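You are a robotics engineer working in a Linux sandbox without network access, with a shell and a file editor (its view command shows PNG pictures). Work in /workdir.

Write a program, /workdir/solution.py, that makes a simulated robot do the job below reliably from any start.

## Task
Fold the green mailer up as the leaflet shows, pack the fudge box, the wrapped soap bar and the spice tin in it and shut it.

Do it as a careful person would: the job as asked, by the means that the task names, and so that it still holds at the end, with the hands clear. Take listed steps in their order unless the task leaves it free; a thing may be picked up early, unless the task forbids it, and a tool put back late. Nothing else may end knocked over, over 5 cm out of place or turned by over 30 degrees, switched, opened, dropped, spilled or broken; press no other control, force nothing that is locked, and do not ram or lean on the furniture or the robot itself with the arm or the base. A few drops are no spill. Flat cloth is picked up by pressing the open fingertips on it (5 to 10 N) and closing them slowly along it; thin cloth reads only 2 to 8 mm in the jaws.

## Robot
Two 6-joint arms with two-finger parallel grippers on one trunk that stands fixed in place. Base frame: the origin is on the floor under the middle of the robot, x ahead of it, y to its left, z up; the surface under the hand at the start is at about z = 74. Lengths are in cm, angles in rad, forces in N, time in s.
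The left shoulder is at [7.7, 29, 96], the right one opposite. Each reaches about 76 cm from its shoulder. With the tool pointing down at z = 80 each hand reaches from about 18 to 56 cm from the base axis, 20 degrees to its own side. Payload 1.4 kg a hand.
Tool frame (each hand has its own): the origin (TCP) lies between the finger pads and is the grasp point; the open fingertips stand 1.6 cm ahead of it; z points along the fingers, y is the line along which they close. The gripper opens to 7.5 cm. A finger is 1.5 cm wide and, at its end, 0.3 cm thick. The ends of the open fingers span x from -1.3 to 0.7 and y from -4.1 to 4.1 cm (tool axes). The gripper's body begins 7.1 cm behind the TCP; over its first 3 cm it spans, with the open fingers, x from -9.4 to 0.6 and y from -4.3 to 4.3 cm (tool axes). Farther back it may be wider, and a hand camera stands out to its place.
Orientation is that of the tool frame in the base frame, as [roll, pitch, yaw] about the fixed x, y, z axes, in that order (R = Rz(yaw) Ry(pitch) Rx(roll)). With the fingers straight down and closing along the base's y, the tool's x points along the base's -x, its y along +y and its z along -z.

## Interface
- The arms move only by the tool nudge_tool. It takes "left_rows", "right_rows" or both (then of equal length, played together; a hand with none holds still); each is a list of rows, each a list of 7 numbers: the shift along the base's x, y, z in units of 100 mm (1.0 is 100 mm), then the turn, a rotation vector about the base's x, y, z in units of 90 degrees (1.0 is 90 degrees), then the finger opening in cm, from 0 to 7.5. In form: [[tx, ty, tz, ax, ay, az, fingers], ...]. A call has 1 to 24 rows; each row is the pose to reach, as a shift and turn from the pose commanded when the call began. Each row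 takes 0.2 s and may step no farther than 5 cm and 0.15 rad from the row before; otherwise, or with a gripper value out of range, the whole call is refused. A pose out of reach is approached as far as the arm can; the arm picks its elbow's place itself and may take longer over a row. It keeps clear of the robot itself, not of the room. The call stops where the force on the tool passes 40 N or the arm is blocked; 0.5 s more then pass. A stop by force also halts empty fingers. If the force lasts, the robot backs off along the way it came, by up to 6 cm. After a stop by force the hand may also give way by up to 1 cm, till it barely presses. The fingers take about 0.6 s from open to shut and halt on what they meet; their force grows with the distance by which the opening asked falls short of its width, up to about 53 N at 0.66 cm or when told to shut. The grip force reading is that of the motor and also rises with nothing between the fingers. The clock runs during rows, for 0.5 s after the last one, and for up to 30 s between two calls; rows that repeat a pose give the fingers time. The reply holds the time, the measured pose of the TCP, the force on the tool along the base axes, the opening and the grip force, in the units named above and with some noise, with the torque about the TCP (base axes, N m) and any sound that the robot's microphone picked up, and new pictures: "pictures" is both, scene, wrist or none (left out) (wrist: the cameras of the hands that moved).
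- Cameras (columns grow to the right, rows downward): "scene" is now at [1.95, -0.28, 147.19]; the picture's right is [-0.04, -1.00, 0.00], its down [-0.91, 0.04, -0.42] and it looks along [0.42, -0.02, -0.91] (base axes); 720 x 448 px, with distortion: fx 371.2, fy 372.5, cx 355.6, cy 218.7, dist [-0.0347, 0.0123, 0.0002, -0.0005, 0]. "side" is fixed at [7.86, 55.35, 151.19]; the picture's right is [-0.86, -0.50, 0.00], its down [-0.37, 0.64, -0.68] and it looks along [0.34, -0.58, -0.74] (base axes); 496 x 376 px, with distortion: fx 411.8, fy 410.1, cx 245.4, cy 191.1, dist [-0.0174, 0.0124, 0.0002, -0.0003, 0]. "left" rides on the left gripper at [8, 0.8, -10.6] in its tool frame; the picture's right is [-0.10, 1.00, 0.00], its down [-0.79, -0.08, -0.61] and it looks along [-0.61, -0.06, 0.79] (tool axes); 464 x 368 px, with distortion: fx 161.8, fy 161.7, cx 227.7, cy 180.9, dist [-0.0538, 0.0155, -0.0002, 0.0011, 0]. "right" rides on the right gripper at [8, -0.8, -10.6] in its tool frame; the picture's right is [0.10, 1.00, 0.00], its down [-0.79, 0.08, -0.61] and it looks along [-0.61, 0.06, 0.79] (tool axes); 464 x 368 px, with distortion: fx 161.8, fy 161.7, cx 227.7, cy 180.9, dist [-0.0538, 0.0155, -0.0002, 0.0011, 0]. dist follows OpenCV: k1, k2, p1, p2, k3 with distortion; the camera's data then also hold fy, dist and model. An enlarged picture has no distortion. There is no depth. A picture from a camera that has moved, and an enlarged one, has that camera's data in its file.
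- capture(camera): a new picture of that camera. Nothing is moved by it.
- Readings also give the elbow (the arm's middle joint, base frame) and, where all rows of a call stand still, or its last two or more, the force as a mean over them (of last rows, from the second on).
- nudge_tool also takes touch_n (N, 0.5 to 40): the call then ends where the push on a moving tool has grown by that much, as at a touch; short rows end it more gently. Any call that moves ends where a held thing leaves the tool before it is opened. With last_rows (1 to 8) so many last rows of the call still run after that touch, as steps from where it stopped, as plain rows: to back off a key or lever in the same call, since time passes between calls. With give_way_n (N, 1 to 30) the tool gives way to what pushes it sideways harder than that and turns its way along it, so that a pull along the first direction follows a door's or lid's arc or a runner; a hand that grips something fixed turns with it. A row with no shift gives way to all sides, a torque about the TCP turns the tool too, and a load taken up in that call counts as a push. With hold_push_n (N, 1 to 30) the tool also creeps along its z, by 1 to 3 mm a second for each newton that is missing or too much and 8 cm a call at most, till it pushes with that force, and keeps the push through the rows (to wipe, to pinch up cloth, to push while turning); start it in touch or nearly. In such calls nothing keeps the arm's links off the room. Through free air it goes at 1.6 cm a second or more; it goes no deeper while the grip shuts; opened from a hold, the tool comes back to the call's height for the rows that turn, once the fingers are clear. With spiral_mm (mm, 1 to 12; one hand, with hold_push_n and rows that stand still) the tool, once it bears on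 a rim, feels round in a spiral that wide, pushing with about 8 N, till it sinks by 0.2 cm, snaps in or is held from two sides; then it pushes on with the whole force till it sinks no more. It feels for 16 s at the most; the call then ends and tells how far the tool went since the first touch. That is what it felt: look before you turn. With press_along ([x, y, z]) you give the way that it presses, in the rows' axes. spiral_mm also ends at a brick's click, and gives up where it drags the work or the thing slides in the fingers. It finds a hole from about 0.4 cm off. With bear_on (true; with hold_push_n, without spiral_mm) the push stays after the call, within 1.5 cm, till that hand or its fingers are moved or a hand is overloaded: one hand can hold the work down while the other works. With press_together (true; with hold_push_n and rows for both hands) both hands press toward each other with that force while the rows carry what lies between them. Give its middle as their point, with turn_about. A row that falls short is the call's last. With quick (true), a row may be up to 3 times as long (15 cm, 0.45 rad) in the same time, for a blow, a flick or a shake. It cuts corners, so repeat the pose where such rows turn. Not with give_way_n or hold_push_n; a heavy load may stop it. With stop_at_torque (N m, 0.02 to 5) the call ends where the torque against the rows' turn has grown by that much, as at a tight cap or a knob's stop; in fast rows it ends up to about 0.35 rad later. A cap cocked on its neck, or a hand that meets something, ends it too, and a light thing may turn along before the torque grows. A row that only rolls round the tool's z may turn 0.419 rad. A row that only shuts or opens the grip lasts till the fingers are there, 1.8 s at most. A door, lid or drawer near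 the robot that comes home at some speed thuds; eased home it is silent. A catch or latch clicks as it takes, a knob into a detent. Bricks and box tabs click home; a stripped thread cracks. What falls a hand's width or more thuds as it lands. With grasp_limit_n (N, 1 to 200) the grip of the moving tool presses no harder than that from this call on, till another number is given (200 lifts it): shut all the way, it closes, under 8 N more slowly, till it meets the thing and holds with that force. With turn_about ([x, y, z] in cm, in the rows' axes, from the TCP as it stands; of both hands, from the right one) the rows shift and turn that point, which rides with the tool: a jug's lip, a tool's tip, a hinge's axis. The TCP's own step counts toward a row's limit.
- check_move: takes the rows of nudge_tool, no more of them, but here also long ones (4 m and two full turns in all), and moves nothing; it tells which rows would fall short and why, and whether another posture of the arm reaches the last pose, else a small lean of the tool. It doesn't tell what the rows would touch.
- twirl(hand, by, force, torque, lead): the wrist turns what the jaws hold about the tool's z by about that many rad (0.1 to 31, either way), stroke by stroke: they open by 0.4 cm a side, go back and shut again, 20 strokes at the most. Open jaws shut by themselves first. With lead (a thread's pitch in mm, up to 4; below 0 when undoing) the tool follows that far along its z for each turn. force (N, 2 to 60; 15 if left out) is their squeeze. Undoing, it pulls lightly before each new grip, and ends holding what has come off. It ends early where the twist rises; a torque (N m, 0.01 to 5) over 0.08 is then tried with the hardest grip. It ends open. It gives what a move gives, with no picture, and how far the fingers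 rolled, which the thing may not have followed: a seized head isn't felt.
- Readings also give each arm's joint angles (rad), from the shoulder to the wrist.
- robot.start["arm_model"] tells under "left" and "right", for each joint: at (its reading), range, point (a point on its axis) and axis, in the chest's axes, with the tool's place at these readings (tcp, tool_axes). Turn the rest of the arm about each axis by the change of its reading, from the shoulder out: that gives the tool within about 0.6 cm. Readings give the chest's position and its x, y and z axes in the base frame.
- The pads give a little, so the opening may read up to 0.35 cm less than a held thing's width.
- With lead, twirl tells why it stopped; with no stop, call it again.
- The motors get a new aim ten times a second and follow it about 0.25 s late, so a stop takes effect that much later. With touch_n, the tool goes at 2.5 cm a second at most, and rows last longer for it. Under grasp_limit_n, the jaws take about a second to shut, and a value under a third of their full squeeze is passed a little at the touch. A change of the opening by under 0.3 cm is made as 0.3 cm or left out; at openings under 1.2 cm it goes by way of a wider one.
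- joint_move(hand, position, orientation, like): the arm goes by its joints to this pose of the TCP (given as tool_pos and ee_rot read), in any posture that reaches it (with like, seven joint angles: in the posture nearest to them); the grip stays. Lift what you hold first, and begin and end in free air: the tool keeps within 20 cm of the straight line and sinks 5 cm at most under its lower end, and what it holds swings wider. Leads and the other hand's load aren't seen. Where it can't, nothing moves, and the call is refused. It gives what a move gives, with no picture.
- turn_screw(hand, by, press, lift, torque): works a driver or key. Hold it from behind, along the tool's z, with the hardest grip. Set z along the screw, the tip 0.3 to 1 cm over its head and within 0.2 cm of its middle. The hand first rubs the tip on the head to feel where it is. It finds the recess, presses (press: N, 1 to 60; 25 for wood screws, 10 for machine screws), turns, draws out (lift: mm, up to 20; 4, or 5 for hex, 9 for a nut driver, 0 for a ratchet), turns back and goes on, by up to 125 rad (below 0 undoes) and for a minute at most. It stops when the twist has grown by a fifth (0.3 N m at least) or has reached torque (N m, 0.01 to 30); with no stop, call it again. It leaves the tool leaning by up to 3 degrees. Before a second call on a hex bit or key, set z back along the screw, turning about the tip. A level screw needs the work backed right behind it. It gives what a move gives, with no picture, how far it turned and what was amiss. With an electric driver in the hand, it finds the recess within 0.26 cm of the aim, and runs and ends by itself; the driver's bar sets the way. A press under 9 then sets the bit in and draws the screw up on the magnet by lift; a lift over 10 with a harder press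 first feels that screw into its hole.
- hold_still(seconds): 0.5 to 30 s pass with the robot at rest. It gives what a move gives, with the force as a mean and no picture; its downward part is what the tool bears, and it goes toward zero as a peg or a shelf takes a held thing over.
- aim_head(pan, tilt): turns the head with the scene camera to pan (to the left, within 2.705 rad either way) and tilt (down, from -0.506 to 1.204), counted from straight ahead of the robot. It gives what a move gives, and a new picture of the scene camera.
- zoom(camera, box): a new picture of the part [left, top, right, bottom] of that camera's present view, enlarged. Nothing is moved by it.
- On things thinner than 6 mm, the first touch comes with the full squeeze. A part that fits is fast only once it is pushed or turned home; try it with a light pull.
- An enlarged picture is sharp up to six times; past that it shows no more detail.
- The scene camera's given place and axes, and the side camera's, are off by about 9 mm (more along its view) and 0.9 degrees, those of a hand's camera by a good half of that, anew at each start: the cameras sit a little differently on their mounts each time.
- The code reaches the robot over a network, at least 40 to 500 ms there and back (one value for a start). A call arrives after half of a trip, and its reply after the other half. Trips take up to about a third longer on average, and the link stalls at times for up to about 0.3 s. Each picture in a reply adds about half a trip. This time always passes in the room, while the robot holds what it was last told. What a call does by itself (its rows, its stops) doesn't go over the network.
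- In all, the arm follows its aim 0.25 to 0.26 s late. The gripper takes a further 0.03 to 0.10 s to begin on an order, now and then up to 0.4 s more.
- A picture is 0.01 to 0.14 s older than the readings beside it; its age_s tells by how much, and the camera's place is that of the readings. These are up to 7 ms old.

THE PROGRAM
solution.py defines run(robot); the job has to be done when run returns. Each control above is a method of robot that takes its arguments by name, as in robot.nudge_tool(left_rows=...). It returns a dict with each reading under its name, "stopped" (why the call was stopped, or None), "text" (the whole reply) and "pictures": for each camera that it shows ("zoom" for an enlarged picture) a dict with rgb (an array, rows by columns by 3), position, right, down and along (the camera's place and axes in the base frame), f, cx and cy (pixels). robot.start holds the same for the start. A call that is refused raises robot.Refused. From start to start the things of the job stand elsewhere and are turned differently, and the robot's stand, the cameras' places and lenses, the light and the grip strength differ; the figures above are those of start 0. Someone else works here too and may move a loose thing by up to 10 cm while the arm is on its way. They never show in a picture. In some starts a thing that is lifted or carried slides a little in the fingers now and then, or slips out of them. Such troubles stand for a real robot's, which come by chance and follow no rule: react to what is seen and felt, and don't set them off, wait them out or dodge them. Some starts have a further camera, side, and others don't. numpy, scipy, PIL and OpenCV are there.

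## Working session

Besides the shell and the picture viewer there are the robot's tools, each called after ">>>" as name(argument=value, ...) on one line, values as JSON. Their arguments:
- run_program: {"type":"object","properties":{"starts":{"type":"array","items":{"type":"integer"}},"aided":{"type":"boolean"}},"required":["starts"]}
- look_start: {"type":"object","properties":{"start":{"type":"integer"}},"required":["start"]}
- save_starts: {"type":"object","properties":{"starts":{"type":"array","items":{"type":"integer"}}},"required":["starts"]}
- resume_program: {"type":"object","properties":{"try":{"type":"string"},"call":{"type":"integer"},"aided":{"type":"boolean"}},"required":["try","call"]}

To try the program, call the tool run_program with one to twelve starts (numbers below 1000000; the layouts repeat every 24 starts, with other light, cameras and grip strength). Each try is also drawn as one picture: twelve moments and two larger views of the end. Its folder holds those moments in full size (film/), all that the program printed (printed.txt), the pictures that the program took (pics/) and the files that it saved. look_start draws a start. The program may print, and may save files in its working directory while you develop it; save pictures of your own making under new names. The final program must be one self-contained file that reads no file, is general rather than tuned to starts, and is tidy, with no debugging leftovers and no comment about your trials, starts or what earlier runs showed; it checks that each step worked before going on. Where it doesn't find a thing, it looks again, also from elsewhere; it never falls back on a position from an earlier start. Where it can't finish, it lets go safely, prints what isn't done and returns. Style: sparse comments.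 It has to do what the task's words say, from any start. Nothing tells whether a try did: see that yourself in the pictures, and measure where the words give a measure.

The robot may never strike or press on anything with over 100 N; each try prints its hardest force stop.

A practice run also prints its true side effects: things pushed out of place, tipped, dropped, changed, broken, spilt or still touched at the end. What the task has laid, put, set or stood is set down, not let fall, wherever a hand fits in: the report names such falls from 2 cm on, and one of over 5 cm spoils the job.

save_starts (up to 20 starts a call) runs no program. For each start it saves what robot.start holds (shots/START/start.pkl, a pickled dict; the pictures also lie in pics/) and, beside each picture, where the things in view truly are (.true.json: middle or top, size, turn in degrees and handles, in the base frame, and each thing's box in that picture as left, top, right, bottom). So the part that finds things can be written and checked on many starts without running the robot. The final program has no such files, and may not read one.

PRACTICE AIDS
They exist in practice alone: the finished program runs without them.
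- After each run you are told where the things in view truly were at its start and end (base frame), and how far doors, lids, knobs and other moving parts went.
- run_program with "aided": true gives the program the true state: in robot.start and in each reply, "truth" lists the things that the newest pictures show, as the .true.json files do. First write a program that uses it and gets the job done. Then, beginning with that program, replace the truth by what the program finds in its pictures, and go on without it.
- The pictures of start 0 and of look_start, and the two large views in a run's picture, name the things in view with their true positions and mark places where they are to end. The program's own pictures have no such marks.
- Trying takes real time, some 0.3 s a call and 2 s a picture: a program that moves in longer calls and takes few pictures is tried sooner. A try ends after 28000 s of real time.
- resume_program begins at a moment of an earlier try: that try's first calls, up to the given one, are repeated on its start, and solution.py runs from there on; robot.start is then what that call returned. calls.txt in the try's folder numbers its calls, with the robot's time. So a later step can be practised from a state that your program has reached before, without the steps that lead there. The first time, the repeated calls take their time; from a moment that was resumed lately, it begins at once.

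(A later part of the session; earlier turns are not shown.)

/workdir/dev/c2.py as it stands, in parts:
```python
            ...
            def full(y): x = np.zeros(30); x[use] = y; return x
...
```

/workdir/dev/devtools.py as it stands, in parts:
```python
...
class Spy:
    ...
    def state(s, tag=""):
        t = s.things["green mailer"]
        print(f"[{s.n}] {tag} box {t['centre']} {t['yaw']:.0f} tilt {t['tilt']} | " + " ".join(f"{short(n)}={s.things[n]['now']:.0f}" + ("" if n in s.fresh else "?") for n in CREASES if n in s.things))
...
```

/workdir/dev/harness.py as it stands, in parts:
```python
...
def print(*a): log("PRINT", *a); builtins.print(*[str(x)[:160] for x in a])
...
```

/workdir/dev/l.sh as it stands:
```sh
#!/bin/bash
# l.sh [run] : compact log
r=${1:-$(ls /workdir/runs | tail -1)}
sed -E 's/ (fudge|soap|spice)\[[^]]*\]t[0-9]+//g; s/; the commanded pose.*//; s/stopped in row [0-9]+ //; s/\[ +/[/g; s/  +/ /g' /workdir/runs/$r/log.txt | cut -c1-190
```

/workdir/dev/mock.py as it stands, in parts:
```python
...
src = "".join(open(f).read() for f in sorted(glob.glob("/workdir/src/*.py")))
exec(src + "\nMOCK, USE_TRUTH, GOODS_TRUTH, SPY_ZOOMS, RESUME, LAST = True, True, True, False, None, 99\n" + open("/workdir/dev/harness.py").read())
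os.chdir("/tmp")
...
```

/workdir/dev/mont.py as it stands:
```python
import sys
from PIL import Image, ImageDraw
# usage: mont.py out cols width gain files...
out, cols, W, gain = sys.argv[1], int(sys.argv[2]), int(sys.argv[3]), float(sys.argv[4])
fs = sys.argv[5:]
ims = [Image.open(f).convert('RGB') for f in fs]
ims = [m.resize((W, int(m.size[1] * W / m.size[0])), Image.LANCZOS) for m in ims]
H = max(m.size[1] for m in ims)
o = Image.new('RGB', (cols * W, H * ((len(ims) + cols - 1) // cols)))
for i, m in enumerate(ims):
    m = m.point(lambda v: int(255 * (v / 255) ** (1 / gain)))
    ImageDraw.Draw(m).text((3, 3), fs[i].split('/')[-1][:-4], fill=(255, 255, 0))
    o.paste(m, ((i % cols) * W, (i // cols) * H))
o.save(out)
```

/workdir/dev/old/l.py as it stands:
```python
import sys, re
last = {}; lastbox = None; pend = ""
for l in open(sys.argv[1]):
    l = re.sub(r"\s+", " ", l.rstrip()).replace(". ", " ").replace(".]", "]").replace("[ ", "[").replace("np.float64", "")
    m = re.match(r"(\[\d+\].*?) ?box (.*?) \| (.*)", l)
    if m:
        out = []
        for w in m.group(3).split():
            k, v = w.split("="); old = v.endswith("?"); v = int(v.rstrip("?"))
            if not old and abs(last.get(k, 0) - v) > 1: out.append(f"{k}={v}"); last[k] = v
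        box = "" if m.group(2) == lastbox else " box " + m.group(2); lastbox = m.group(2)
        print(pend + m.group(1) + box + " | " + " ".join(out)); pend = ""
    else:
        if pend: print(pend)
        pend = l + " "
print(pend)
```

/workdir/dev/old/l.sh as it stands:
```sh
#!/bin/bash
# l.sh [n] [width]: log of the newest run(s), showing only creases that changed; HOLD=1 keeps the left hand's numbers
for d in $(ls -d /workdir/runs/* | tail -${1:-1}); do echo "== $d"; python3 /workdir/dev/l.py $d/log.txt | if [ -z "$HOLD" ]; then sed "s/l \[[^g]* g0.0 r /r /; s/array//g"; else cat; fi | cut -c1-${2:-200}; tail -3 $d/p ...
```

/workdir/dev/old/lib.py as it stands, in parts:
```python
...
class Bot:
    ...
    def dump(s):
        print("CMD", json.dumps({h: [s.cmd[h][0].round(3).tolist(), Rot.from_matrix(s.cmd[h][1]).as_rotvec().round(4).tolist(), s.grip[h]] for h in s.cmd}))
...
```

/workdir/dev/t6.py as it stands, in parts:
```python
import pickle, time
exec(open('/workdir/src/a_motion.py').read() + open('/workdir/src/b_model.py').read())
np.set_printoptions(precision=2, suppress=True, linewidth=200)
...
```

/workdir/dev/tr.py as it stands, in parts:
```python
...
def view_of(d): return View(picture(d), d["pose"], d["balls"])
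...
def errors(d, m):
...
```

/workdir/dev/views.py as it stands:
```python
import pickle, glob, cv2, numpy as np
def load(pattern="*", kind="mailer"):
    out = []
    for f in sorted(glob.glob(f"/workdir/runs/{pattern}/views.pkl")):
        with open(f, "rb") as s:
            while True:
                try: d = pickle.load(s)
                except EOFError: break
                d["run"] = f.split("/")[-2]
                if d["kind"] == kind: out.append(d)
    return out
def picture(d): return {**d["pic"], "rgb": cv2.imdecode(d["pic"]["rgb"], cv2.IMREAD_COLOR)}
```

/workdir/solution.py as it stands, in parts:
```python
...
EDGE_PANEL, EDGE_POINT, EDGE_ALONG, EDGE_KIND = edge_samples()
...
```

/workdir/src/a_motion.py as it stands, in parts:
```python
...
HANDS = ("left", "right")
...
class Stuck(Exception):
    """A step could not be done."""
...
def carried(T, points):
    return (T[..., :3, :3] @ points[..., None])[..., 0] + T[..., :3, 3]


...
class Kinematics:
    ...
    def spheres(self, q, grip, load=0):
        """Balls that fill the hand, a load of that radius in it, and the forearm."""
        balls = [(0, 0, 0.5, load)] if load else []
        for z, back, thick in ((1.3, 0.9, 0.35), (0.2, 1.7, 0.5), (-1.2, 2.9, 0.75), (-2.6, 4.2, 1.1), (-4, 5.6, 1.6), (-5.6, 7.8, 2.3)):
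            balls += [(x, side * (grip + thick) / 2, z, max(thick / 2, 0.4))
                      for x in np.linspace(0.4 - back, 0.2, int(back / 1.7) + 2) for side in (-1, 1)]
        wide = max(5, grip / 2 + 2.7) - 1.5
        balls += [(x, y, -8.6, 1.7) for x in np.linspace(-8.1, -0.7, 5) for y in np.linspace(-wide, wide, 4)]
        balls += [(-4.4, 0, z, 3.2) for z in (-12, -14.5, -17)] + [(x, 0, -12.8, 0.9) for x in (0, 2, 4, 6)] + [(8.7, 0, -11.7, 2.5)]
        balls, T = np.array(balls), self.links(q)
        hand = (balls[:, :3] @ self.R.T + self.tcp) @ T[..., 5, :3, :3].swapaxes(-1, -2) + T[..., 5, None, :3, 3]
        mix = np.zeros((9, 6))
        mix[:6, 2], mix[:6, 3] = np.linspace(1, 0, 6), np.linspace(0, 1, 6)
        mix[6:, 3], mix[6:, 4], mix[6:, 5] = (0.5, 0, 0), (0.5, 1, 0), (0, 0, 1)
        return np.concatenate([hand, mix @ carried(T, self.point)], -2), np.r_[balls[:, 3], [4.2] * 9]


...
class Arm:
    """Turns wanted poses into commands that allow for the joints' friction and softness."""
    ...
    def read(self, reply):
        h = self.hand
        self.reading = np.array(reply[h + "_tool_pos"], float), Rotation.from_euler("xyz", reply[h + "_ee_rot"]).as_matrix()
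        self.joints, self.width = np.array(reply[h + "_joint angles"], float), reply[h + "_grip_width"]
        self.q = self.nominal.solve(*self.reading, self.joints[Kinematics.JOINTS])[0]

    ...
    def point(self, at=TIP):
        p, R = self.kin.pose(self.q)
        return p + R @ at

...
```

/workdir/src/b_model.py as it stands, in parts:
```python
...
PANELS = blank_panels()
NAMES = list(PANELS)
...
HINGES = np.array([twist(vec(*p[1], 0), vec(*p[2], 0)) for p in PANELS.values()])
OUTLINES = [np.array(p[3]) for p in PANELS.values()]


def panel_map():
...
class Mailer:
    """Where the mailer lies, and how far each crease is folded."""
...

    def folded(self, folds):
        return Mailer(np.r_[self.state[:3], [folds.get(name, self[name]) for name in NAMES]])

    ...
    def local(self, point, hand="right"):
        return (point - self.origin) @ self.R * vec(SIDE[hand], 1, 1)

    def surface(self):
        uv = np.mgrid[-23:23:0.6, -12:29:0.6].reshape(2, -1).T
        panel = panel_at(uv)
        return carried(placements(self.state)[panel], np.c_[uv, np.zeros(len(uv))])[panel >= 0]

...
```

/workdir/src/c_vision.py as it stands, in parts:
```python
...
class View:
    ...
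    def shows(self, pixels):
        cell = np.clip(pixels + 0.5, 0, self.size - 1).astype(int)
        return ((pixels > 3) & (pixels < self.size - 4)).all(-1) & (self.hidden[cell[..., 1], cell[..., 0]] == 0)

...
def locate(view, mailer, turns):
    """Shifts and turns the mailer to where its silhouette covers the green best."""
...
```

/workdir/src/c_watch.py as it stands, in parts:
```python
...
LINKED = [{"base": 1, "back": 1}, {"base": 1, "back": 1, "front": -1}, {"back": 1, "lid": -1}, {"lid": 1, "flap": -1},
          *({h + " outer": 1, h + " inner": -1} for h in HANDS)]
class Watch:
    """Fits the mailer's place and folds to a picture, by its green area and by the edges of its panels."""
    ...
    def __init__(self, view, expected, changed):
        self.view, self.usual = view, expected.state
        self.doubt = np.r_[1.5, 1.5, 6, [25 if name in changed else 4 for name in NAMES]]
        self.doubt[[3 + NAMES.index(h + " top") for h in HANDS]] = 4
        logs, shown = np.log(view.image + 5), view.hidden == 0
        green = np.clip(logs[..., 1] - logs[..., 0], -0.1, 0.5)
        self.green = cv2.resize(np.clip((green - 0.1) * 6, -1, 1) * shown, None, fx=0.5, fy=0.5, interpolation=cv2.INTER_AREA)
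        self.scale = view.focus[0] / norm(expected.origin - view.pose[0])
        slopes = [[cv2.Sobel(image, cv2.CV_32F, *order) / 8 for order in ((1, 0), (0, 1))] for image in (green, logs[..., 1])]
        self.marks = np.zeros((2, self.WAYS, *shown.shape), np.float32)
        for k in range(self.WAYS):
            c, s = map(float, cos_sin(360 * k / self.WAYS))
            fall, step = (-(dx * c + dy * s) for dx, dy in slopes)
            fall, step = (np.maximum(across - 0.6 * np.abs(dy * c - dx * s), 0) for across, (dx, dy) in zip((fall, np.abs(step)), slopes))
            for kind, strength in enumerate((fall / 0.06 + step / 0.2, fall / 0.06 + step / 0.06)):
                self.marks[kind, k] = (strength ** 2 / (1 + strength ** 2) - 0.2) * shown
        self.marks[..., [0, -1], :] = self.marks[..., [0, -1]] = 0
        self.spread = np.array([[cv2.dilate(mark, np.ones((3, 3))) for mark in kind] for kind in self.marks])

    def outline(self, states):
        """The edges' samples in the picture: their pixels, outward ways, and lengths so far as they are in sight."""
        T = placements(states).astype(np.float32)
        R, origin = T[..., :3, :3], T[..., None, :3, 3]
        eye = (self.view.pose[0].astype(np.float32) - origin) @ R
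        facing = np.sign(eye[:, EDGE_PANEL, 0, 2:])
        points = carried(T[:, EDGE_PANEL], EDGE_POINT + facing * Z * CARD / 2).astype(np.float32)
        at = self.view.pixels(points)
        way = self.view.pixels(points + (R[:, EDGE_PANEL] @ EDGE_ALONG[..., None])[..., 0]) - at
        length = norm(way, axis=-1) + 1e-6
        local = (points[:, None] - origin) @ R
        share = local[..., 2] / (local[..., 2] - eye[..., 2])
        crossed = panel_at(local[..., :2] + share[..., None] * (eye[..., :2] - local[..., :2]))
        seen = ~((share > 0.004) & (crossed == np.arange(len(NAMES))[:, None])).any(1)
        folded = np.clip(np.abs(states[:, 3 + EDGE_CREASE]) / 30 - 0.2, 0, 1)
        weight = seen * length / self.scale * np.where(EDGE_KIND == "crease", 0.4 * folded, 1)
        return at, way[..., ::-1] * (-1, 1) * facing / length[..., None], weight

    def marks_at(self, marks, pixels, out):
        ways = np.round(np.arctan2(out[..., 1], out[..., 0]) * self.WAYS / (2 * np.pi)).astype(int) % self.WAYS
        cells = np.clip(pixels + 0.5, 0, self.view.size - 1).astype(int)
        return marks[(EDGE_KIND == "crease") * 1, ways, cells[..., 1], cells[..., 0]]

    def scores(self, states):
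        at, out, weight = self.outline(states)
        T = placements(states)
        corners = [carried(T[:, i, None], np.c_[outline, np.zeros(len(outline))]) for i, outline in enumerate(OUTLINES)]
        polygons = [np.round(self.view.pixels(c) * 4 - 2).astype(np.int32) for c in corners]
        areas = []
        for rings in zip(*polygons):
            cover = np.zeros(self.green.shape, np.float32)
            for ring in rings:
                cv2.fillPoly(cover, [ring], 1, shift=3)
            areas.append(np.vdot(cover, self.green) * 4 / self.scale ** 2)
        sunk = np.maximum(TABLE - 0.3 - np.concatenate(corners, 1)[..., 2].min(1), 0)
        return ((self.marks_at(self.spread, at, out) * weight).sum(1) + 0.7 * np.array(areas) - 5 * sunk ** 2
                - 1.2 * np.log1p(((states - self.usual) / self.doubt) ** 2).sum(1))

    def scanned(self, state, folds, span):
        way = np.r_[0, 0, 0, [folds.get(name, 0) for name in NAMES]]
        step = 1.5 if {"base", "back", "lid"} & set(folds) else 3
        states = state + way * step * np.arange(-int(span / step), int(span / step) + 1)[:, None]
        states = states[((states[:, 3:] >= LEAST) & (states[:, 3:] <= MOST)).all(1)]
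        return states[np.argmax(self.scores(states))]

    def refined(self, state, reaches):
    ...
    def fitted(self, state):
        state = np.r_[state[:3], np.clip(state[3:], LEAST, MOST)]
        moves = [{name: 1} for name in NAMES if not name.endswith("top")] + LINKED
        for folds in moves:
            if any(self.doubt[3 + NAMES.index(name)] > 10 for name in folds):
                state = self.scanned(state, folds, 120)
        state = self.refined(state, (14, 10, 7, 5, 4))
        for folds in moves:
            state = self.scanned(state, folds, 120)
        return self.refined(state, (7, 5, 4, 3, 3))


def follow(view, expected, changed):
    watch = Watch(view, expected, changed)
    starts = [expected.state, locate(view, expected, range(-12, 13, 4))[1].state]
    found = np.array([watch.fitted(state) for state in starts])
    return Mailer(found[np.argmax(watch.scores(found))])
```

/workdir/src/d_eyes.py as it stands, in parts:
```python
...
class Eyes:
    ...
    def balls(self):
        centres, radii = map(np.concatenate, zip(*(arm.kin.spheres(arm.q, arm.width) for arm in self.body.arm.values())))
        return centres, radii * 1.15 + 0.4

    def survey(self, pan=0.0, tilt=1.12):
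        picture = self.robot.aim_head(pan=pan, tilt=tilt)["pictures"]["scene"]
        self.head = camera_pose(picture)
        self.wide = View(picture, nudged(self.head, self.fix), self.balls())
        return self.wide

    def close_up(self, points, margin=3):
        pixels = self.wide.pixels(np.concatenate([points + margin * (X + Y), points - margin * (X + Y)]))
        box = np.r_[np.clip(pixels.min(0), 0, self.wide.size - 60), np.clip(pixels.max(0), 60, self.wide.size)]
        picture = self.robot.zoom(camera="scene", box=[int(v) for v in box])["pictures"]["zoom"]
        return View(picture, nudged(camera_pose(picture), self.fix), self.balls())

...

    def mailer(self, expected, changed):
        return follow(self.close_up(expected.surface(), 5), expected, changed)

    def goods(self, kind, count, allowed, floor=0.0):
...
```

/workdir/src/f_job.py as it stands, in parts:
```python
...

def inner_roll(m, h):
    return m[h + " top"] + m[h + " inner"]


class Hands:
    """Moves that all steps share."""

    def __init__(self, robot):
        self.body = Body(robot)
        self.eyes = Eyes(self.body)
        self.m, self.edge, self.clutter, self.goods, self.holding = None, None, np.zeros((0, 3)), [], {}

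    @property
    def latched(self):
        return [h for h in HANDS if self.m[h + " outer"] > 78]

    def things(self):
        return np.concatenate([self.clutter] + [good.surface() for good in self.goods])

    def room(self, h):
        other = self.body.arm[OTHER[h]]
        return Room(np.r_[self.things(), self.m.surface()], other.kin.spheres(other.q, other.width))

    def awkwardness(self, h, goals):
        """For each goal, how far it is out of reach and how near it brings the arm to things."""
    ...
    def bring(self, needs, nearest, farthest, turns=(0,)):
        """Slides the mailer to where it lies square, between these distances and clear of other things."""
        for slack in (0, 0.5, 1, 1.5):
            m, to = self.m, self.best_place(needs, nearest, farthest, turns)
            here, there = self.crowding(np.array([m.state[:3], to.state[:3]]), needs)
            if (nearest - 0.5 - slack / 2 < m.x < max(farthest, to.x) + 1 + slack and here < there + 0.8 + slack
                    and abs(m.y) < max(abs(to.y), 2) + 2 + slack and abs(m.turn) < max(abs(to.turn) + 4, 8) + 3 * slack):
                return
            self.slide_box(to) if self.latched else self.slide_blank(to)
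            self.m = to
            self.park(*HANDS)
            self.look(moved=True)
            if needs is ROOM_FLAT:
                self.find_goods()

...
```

View /workdir/pics/m.png

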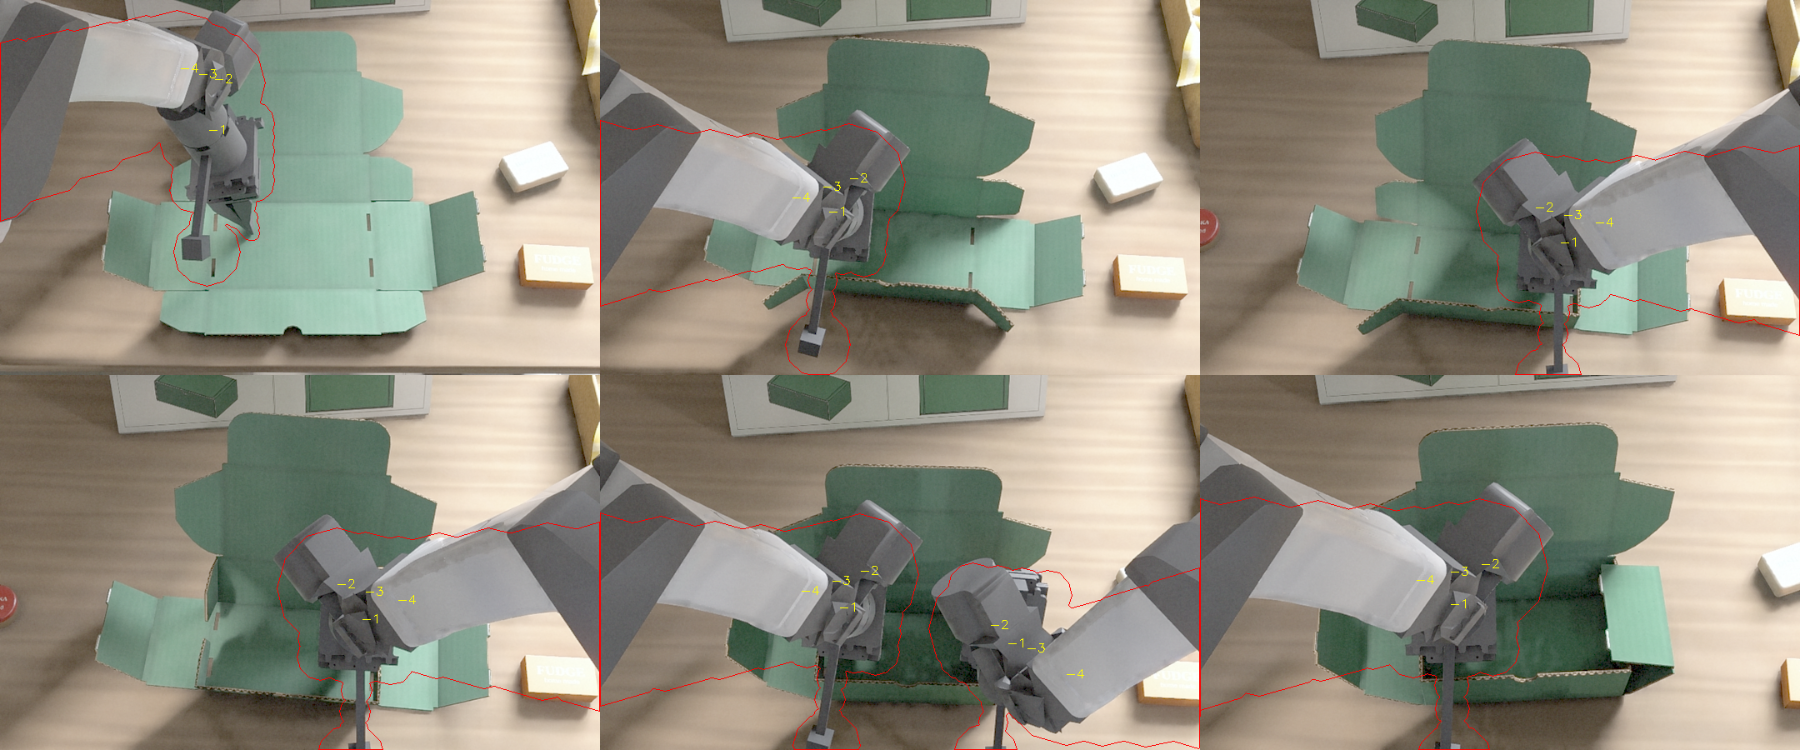

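```bash
cd /workdir; python3 - <<'EOF' 2>&1 | grep -v Warn
exec(open('/workdir/dev/tr.py').read())
st=pickle.load(open('/workdir/shots/0/start.pkl','rb'))
for h in HANDS:
    a=Arm(h,st); np.set_printoptions(precision=2); print(a.kin.point, a.kin.axis, a.kin.tcp, sep="\n")
EOF
dev/l.sh 091_start1 | awk '/== 3/{c++} c==1' | head -24; dev/l.sh 091_start14 | awk '/== 3/{c++} c==1' | head -24;  dev/l.sh 091_start14 | grep -E "^edge|LOOK|^==|PRINT" | head -20
```

```text
[[  6.    30.02  91.91]
 [  7.73  29.02  96.  ]
 [ 13.41  25.74 121.57]
 [ 35.16  13.19 119.23]
 [ 38.6   11.21 111.83]
 [ 35.16  13.14 108.3 ]]
[[ 0.    0.   -1.  ]
 [ 0.5   0.87  0.  ]
 [ 0.5   0.87  0.  ]
 [ 0.5   0.87  0.  ]
 [ 0.87 -0.5   0.  ]
 [ 0.01  0.01  1.  ]]
[30.69 13.02 95.22]
[[  6.   -29.98  91.91]
 [  7.72 -28.96  96.  ]
 [ 13.51 -25.51 121.52]
 [ 35.11 -12.68 123.79]
 [ 38.52 -10.66 116.39]
 [ 35.1  -12.63 112.86]]
[[ 0.    0.    1.  ]
 [-0.51  0.86  0.  ]
 [-0.51  0.86  0.  ]
 [-0.51  0.86  0.  ]
 [-0.86 -0.51 -0.  ]
 [-0.01  0.01 -1.  ]]
[ 30.64 -12.54  99.78]
== 3 fold_front () call 128 t 191
 [129] l[9.8 -0.8 8.9] d[0.2 0.1 0.1] g0.0 r[9.9 -0.6 8.8] d[0.1 0.1 0.2] g0.0 | 
 [130] l[8.8 -0.1 2.1] d[0. 0.7 0.2] g0.0 r[9.1 0.2 1.8] d[-0.3 0.6 0.4] g0.0 | base=7
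 [131] l[8.6 0.3 0.4] d[-0.1 0.6 -0.1] g0.0 r[8.6 0.8 0.3] d[-0.1 0.3 -0. ] g0.0 | base=0
 [132] l[8.8 0.4 0.3] d[-0.6 1.5 -0. ] g0.0 r[8.8 1. 0.3] d[-0. 1.3 0. ] g0.0 | 
 [133] l[8.6 1. 0.4] d[-0.5 1.2 -0.1] g0.0 r[9. 1.5 0.3] d[-0.1 1.2 -0. ] g0.0 | box(31.9,2.3,-1)
 [134] l[8.2 2.1 0.5] d[-0.1 0.1 -0.2] g0.0 r[9.1 2.1 0.4] d[-0.2 0.6 -0.1] g0.0 | box(32.5,2.1,-1)
 [135] l[9.4 0.6 9.3] d[0.3 -0.1 -0.1] g0.0 r[10.3 0.5 9.1] d[0.3 0.1 0. ] g0.0 | box(32.8,2.3,-1) base=16
LOOK[139] (32.8,2.3,-1) base=16 front=10 back=15 LO=-3 LT=2 LI=39 RI=37
 [140] l[7.3 1.4 9.9] d[-0.2 0.3 -0.1] g0.0 | 
 [141] l[4.9 1.3 2.1] d[-0.3 0.4 0.1] g0.0 | 
 [142] l[4.8 1.1 -0.1] d[-0.8 0.6 0.4] g0.0 | base=0
LOOK[145] (32.7,2.2,-1) front=10 back=16 LT=2 LI=39 RI=37?
 [147] r[5.6 -9.4 8.3] d[-0.6 -0.3 -0. ] g7.5 | 
 >>[148] right hand out of reach, approached as far as the arm can: row 1 (row 1: the arm would meet the robot's body; short by 3.3 cm and 0.035 rad)
 [148] r[5.2 -9.3 8.4] d[0. 0. 0.] g7.5 | 
PRINT fold_front was stopped: out of reach
 [149] r[5.2 -9.4 8.4] d[-0. 0. 0.] g7.5 | 
 [150] r[7.2 -11.8 16.1] d[-0.2 0. -0.3] g7.5 | 
 >>[151] (left hand): the force on the tool passed its limit at 40 N (the readings are from after the stop)
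 [151] l[4.5 1.6 0.5] d[-0. 0. 0.] g0.3 | 
 [152] l[7.6 0.7 6.9] d[-0.5 0.6 0.6] g2.0 | base=16
 [153] l[5.4 0.6 8.1] d[-0.5 0.6 0.7] g2.0 | 
LOOK[159] (32.7,2.6,-1) base=16 front=11 back=16 LO=-3 LI=39 RI=37
== 3 fold_front () call 126 t 204
 [127] l[7.1 1.3 9.9] d[0. 0.4 -0.1] g0.0 | 
 [128] l[4.9 1.3 2. ] d[-0.3 0.4 0.2] g0.0 | base=14
 [129] l[4.8 1.3 -0.2] d[-0.8 0.4 0.5] g0.0 | base=0 LO=0 RO=-0
LOOK[132] (32.1,-0.2,1) front=9 back=17 LI=39 RI=38?
 >>[133] (right hand): the arm was blocked (arm near the robot's body)
 [133] r[7. -9. 10.] d[0. 0. 0.] g7.5 | 
PRINT fold_front was stopped: (right hand): the arm was blocked (arm near the robot's body)
 [134] r[7.2 -9.2 9.9] d[-0.3 0.2 0. ] g7.5 | 
 [135] r[8.3 -11.1 18.3] d[-0.2 -0.1 -0.6] g7.5 | 
 [136] l[3.8 1.6 0.7] d[0.7 -0.1 -0.3] g2.0 | 
 [137] l[7.2 0.9 7.6] d[-0.4 0.7 0.4] g2.0 | box(31.9,0.5,1) base=18 LO=-3 RO=-3
LOOK[143] (31.9,0.5,1) base=18 front=9 back=17 LO=-3 LI=39 RO=-3 RI=37
LOOK[52] (30.3,-6.5,-31)
edge 17.27963810254009 clutter 30714
== 1 raise_inner_walls () call 52 t 69
LOOK[64] (31.5,-0.1,-13)
LOOK[81] (31.3,0.6,-8)
LOOK[94] (31.2,0.8,-9) LI=38 RI=36
== 2 start_creases () call 94 t 136
LOOK[110] (32.0,0.0,0) base=14 front=8 back=13 LO=-4 LI=39 RO=-4 RI=38
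== 2 start_creases () call 110 t 170
LOOK[126] (32.1,-0.1,1) base=19 front=9 back=17 LO=-3 LI=39 RO=-3 RI=38
== 3 fold_front () call 126 t 204
LOOK[132] (32.1,-0.2,1) front=9 back=17 LI=39 RI=38?
PRINT fold_front was stopped: (right hand): the arm was blocked (arm near the robot's body)
LOOK[143] (31.9,0.5,1) base=18 front=9 back=17 LO=-3 LI=39 RO=-3 RI=37
== 3 fold_front () call 143 t 233
LOOK[154] (32.8,0.4,1) front=9 back=16 LO=-3 LI=38 RI=37
LOOK[160] (32.8,0.3,1) front=9 back=16 LI=38 RI=37?
PRINT fold_front was stopped: out of reach
LOOK[171] (32.4,1.2,1) front=9 back=16 LO=-3 LI=38 RI=37
== 3 fold_front () call 171 t 280
```

```bash
cd /workdir; ls shots/1 shots/1/pics; for n in 1 6 14 17; do ls shots/$n/pics | tr '\n' ' '; echo; done; python3 dev/mont.py pics/m.png 2 900 0.7 shots/1/pics/*scene.png shots/14/pics/*scene.png start0/pics/000_side.png shots/17/pics/*scene.png
```

```text
shots/1:
pics
start.pkl

shots/1/pics:
000_left.json
000_left.png
000_left.true.json
000_right.json
000_right.png
000_right.true.json
000_scene.json
000_scene.png
000_scene.true.json
000_side.json
000_side.png
000_side.true.json
000_left.json 000_left.png 000_left.true.json 000_right.json 000_right.png 000_right.true.json 000_scene.json 000_scene.png 000_scene.true.json 000_side.json 000_side.png 000_side.true.json 
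000_left.json 000_left.png 000_left.true.json 000_right.json 000_right.png 000_right.true.json 000_scene.json 000_scene.png 000_scene.true.json 000_side.json 000_side.png 000_side.true.json 
000_left.json 000_left.png 000_left.true.json 000_right.json 000_right.png 000_right.true.json 000_scene.json 000_scene.png 000_scene.true.json 000_side.json 000_side.png 000_side.true.json 
000_left.json 000_left.png 000_left.true.json 000_right.json 000_right.png 000_right.true.json 000_scene.json 000_scene.png 000_scene.true.json 000_side.json 000_side.png 000_side.true.json 
```

View /workdir/pics/m.png

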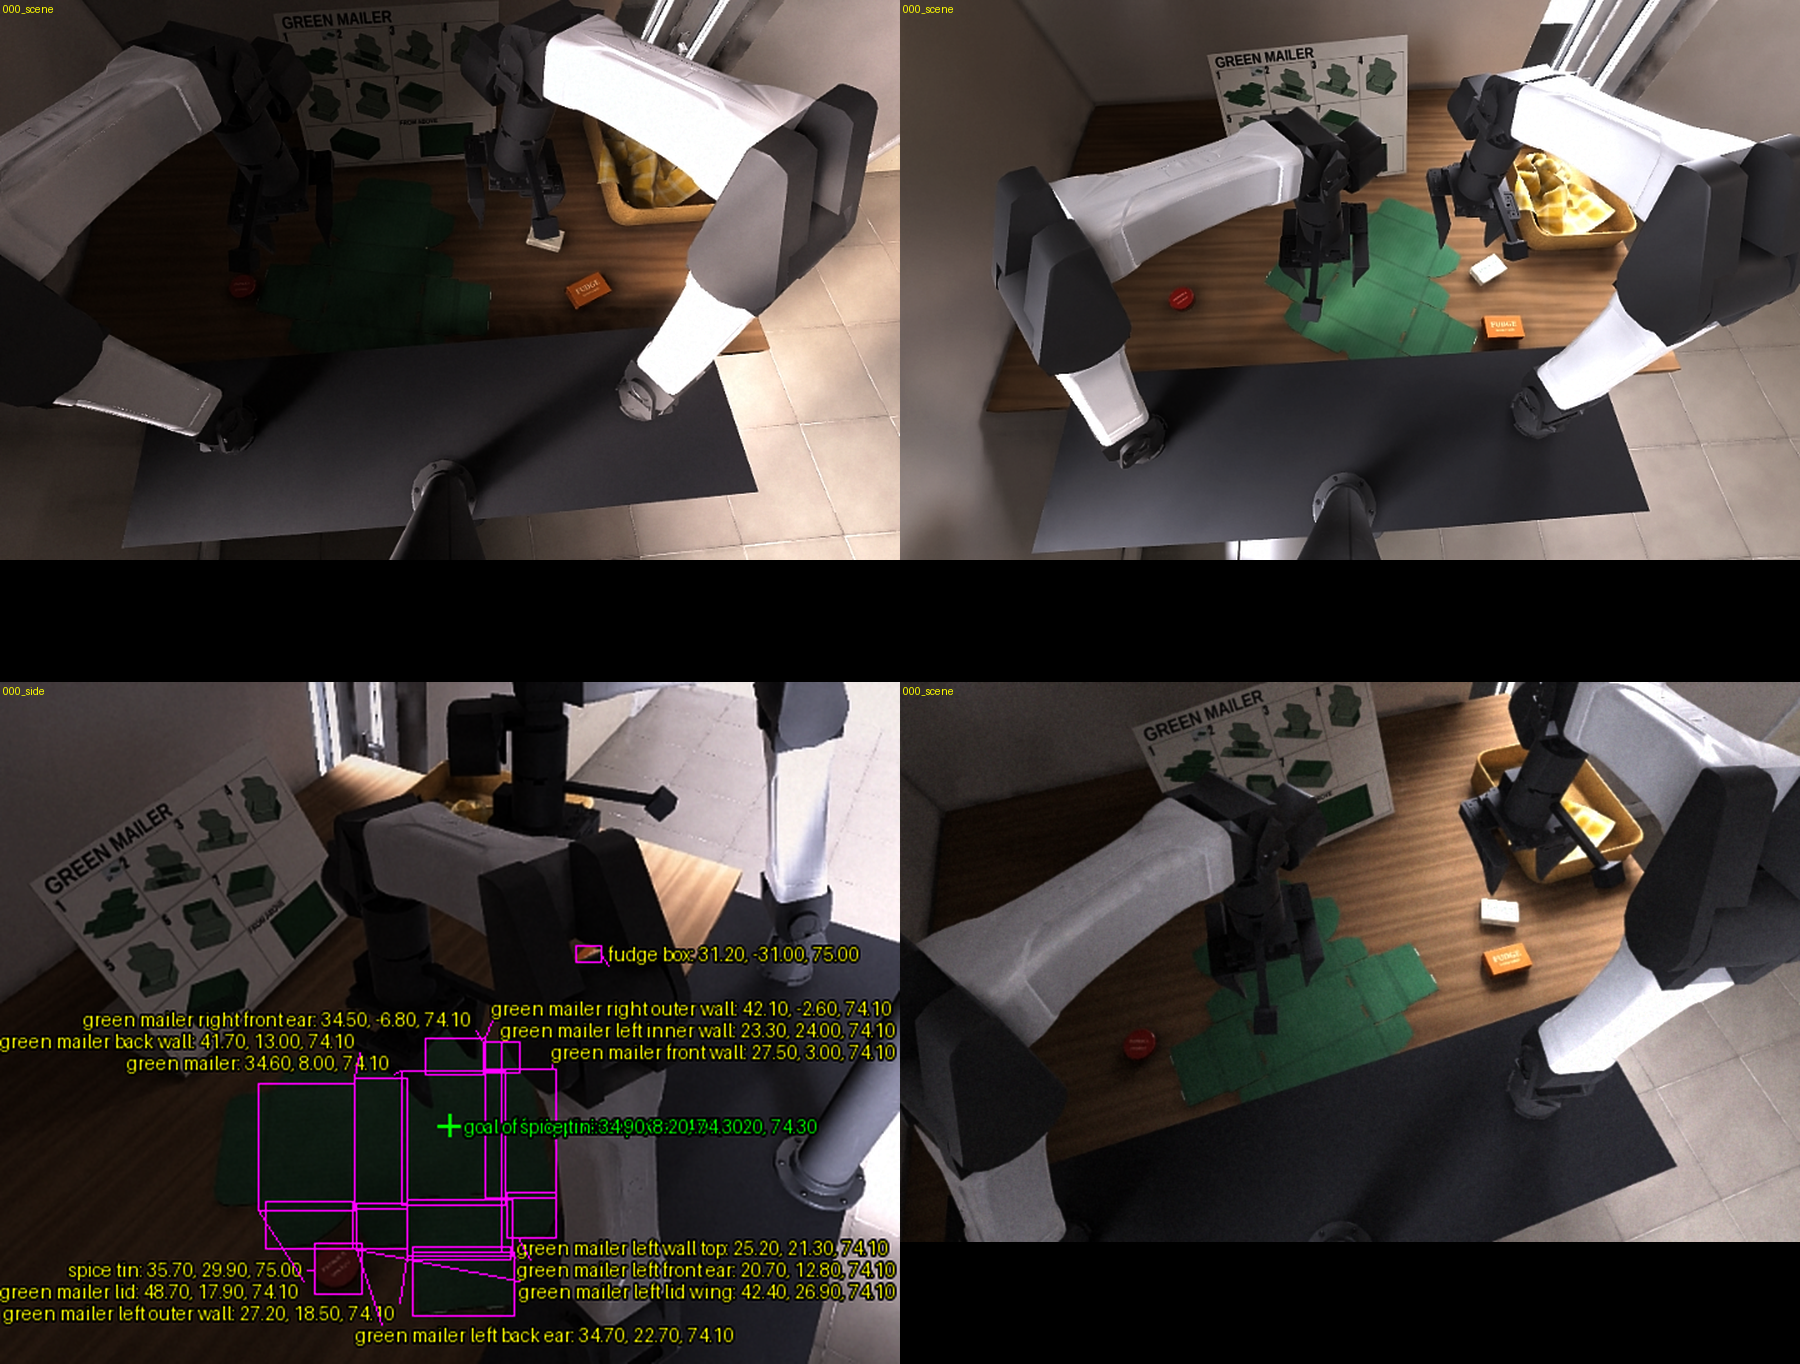

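```bash
cd /workdir; python3 - <<'EOF'
p='/workdir/src/c_watch.py'; s=open(p).read()
s=s.replace('''        self.doubt[[3 + NAMES.index(h + " top") for h in HANDS]] = 4
''','''        self.fixed = [h + " top" for h in HANDS]
        for h in expected.latched:
            if h + " outer" not in changed:
                self.fixed += [f"{h} {part}" for part in SIDE_PARTS] + ["base", "front", "back"]
        self.doubt[[3 + NAMES.index(name) for name in self.fixed]] = 0.2 if len(self.fixed) > 2 else 3
''')
s=s.replace('''        self.green = cv2.resize(np.clip((green - 0.1) * 6, -1, 1) * shown, None, fx=0.5, fy=0.5, interpolation=cv2.INTER_AREA)
''','''        small = cv2.resize(np.clip((green - 0.1) * 6, -1, 1) * shown, None, fx=0.5, fy=0.5, interpolation=cv2.INTER_AREA)
        self.green = np.dstack([np.maximum(small, 0), np.minimum(small, 0)])
''')
s=s.replace('''            for ring in rings:
                cv2.fillPoly(cover, [ring], 1, shift=3)
''','''            for name, ring in zip(NAMES, rings):
                cv2.fillPoly(cover, [ring], (1, name not in ("base", "back")), shift=3)
''')
s=s.replace('''        moves = [{name: 1} for name in NAMES if not name.endswith("top")] + LINKED
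''','''        moves = [folds for folds in [{name: 1} for name in NAMES] + LINKED if not set(folds) & set(self.fixed)]
''')
s=s[:s.index("def follow(")].rstrip()+'''

    def support(self, state):
        """How much of the cut edges that should be in sight is there."""
        at, out, weight = self.outline(state[None])
        weight = weight * self.view.shows(at) * (EDGE_KIND != "crease")
        return (weight * (self.marks_at(self.spread, at, out) > 0.3)).sum() / (weight.sum() + 5)


def follow(view, guesses, changed):
    """The mailer that fits the picture best, sought from these guesses, and the support that it has."""
    watch, starts = Watch(view, guesses[0], changed), []
    for guess in guesses + [locate(view, guess, range(-12, 13, 4))[1] for guess in guesses]:
        if all(np.abs((guess.state - other) / np.r_[1, 1, 3, [8] * len(NAMES)]).max() > 1 for other in starts):
            starts.append(guess.state)
    found = np.array([watch.fitted(state) for state in starts])
    best = found[np.argmax(watch.scores(found))]
    return Mailer(best), watch.support(best)


'''
s=s.replace("self.scanned(state, folds, 120)","self.scanned(state, folds)").replace("def scanned(self, state, folds, span):","def scanned(self, state, folds):")
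s=s.replace("np.arange(-int(span / step), int(span / step) + 1)","np.arange(-80, 81)")
s=s.replace("share = local[..., 2] / (local[..., 2] - eye[..., 2])","share = local[..., 2] / (local[..., 2] - eye[..., 2] + 1e-4)")
open(p,'w').write(s)

p='/workdir/src/b_model.py'; s=open(p).read()
s=s.replace('''OUTLINES = [np.array(p[3]) for p in PANELS.values()]
''','''OUTLINES = [np.array(p[3]) for p in PANELS.values()]
SIDE_PARTS = ("outer", "top", "inner", "front ear", "back ear")
''')
s=s.replace('''    def folded(self, folds):''','''    def roll(self, h):
        return self[h + " top"] + self[h + " inner"]

    @property
    def latched(self):
        return [h for h in HANDS if self[h + " outer"] > 78 and self.roll(h) > 160]

    def folded(self, folds):''')
open(p,'w').write(s)

p='/workdir/src/a_motion.py'; s=open(p).read()
s=s.replace('''        mix = np.zeros((9, 6))
        mix[:6, 2], mix[:6, 3] = np.linspace(1, 0, 6), np.linspace(0, 1, 6)
        mix[6:, 3], mix[6:, 4], mix[6:, 5] = (0.5, 0, 0), (0.5, 1, 0), (0, 0, 1)
        return np.concatenate([hand, mix @ carried(T, self.point)], -2), np.r_[balls[:, 3], [4.2] * 9]
''','''        mix = np.zeros((10, 6))
        mix[:6, 2], mix[:6, 3] = np.linspace(1, 0, 6), np.linspace(0, 1, 6)
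        mix[6:, 3], mix[6:, 4], mix[6:, 5] = (0.5, 0, 0, 0), (0.5, 1, 1.7, 0), (0, 0, -0.7, 1)
        return np.concatenate([hand, mix @ carried(T, self.point)], -2), np.r_[balls[:, 3], [4.2] * 8, 3.3, 4.2]
''') if False else s
s=s.replace('''        return np.concatenate([hand, mix @ carried(T, self.point)], -2), np.r_[balls[:, 3], [4.2] * 9]
''','''        motor = carried(T[..., 4:5, :, :], self.point[4] + 3.2 * self.axis[4] * np.sign(self.axis[4] @ (self.point[4] - self.point[5])))
        return np.concatenate([hand, mix @ carried(T, self.point), motor], -2), np.r_[balls[:, 3], [4.2] * 9, 3.6]
''')
open(p,'w').write(s)

p='/workdir/src/d_eyes.py'; s=open(p).read()
s=s.replace('''        centres, radii = map(np.concatenate, zip(*(arm.kin.spheres(arm.q, arm.width) for arm in self.body.arm.values())))
        return centres, radii * 1.15 + 0.4
''','''        """What the robot hides with its arms and its chest."""
        chest = np.linspace((7.8, -33, 100), (7.8, 33, 100), 23), np.full(23, 4.8)
        centres, radii = map(np.concatenate, zip(chest, *(arm.kin.spheres(arm.q, arm.width) for arm in self.body.arm.values())))
        return centres, radii * 1.15 + 0.4
''')
s=s.replace('''    def mailer(self, expected, changed):
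        return follow(self.close_up(expected.surface(), 5), expected, changed)
''','''    def mailer(self, guesses, changed):
        """Looks where the mailer should be, and then over the whole table."""
        for attempt in range(3):
            found, support = follow(self.close_up(np.concatenate([m.surface() for m in guesses]), 5), guesses, changed)
            if support > 0.6 - 0.07 * attempt:
                return found
            wide = self.survey()
            guesses = [locate(wide, m, range(-90, 91, 5))[1] for m in guesses[:2] + [found]]
            changed = NAMES if attempt else changed
        raise Stuck("the mailer isn't seen standing on its base")
''')
open(p,'w').write(s)

p='/workdir/src/f_job.py'; s=open(p).read()
import re
s=s.replace('''def inner_roll(m, h):
    return m[h + " top"] + m[h + " inner"]


''','')
s=s.replace('''    @property
    def latched(self):
        return [h for h in HANDS if self.m[h + " outer"] > 78]

''','')
s=s.replace("self.latched","self.m.latched")
s=re.sub(r"inner_roll\(m, h\)","m.roll(h)",s)
open(p,'w').write(s)
for p in ('/workdir/dev/tr.py','/workdir/dev/harness.py'):
    s=open(p).read(); s=re.sub(r"inner_roll\((\w+), h\)",r"\1.roll(h)",s); open(p,'w').write(s)
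EOF
cat > dev/te.py <<'EOF'
exec(open('/workdir/dev/tr.py').read())
from multiprocessing import Pool
cv2.setNumThreads(1)
V = [d for d in load(sys.argv[1] if len(sys.argv) > 1 else "*") if d["true"] is not None and d["run"][:3] not in ("082", "083", "084", "085", "087", "092")]
for a, b in zip(V, V[1:]):
    if a["run"] == b["run"] and "guesses" not in b: b["guesses"] = [b["expected"]] + [np.r_[b["expected"][:3], [a["true"][3 + i] if n in b["changed"] else b["expected"][3 + i] for i, n in enumerate(NAMES)]]]
V = V[::int(sys.argv[2]) if len(sys.argv) > 2 else 1]
def one(i):
    d = V[i]; t0 = time.process_time(); v = view_of(d); m, sup = follow(v, [Mailer(g) for g in d.get("guesses", [d["expected"]])], d["changed"]); dt = time.process_time() - t0
    w = Watch(v, Mailer(d["expected"]), d["changed"])
    return m.state, dt, w.scores(np.array([m.state, w.refined(d["true"].copy(), (4, 3, 3))])), sup
with Pool(2) as p: R = p.map(one, range(len(V)))
pickle.dump([(d["run"], d["n"], r[0]) for d, r in zip(V, R)], open("/tmp/te.pkl", "wb"))
E = []; n = 0; S = []
for i, (d, (st, dt, sc, sup)) in enumerate(zip(V, R)):
    e, bad = errors(d, Mailer(st)); E.append(e[:3])
    if bad or sup < 0.62: n += 1; print(d["run"][:3] + d["run"][9:], d["n"], d["step"][:10], *bad, f"d{sc[0] - sc[1]:.0f} s{sup:.2f}")
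    if not bad: S.append(sup)
print(n, "of", len(V), "median err", np.median(np.abs(E), 0) * 10, "time", np.mean([r[1] for r in R]), "support", np.percentile(S, [0, 2, 10, 50]) * 100)
EOF
export OMP_NUM_THREADS=1 OPENBLAS_NUM_THREADS=1; time python3 dev/te.py "*" 1 2>&1 | grep -v Warn
```

```text
08011 253 fold_ears LBE:0/-13 d1 s0.98
0817 448 roll_side pose[12.6  6.7  2.6] base:0/45 d110 s0.10
0867 455 roll_side LFE:71/87 LBE:100/85 d22 s0.84
0867 478 roll_side LBE:110/90 d15 s0.64
0867 579 lower_lid pose[-4.2 -0.1 -0.1] lid:-21/2 flap:87/62 LW:63/47 d-69 s0.46
0867 602 lower_lid pose[-3.2  0.1  0.2] lid:-15/2 flap:51/68 d-72 s0.36
0897 615 tuck_flap pose[-7.2 37.1 92. ] lid:90/-6 LW:90/80 d22 s0.00
0897 638 tuck_flap pose[  -3.    -0.3 -177.1] lid:5/-6 flap:83/96 LW:61/78 RW:77/86 d58 s0.14
0897 658 tuck_flap pose[1.5 0.7 1.6] base:0/-6 lid:65/-7 flap:10/82 LW:106/66 RW:55/85 d124 s0.22
0897 675 tuck_flap pose[ 2.8 -0.9  3.6] base:0/-7 lid:58/-6 flap:5/83 LW:100/67 d171 s0.24
0907 609 tuck_lid LW:70/89 RW:68/89 d14 s0.76
09114 52 size_up RFE:88/-0 d5 s0.84
09122 177 raise_back pose[-0.6 -1.9 20.5] LO:32/-3 LFE:7/-30 RO:56/-3 d-435 s0.14
09122 191 raise_back pose[-1.8 -4.2 29. ] LO:51/-2 LFE:30/-30 RO:82/-3 RBE:38/0 lroll:7/38 d-429 s0.13
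09122 206 raise_back pose[ 1.2 -7.7 31.3] front:-1/92 flap:131/1 LFE:57/-31 RO:94/-3 d-411 s0.18
09122 221 raise_back pose[ -5.8 -11.   49.2] front:25/92 LFE:82/-31 RO:84/-3 RBE:78/0 d-455 s0.15
09122 259 fold_back pose[-9.4 -9.9 47.1] front:65/92 LFE:119/-31 RO:91/-3 RBE:95/0 RW:99/16 d-509 s0.13
09122 275 fold_back pose[ -8.5 -14.3  65.7] base:14/0 front:57/92 RO:94/-2 RFE:-10/-39 RBE:106/0 RW:51/16 d-477 s0.19
09122 292 fold_back pose[ -8.2 -10.9  57.7] front:65/92 back:26/37 RO:91/-2 RBE:88/0 RW:41/16 d-468 s0.16
09122 310 fold_back pose[ -9.2 -11.8  60.7] base:6/0 front:62/92 back:29/37 RO:92/-2 RBE:101/0 RW:48/16 d-475 s0.12
0913 169 fold_front front:51/87 LFE:-22/-36 RFE:-0/-36 d-33 s0.82
0913 240 fold_ears LBE:0/-10 d0 s0.97
0913 397 roll_side front:69/86 back:63/85 d29 s0.72
0913 407 roll_side RFE:65/89 RBE:92/83 d4 s0.95
0913 479 roll_side RFE:63/89 d7 s0.92
0933 392 roll_side rroll:190/179 d-2 s0.87
0933 490 roll_side LFE:80/90 lroll:190/179 d11 s0.77
27 of 227 median err [0.5 0.4 1.8] time 2.2937755251762106 support [74.9 76.8 82.1 92. ]
real	4m42.454s
user	8m25.995s
sys	0m39.755s
```

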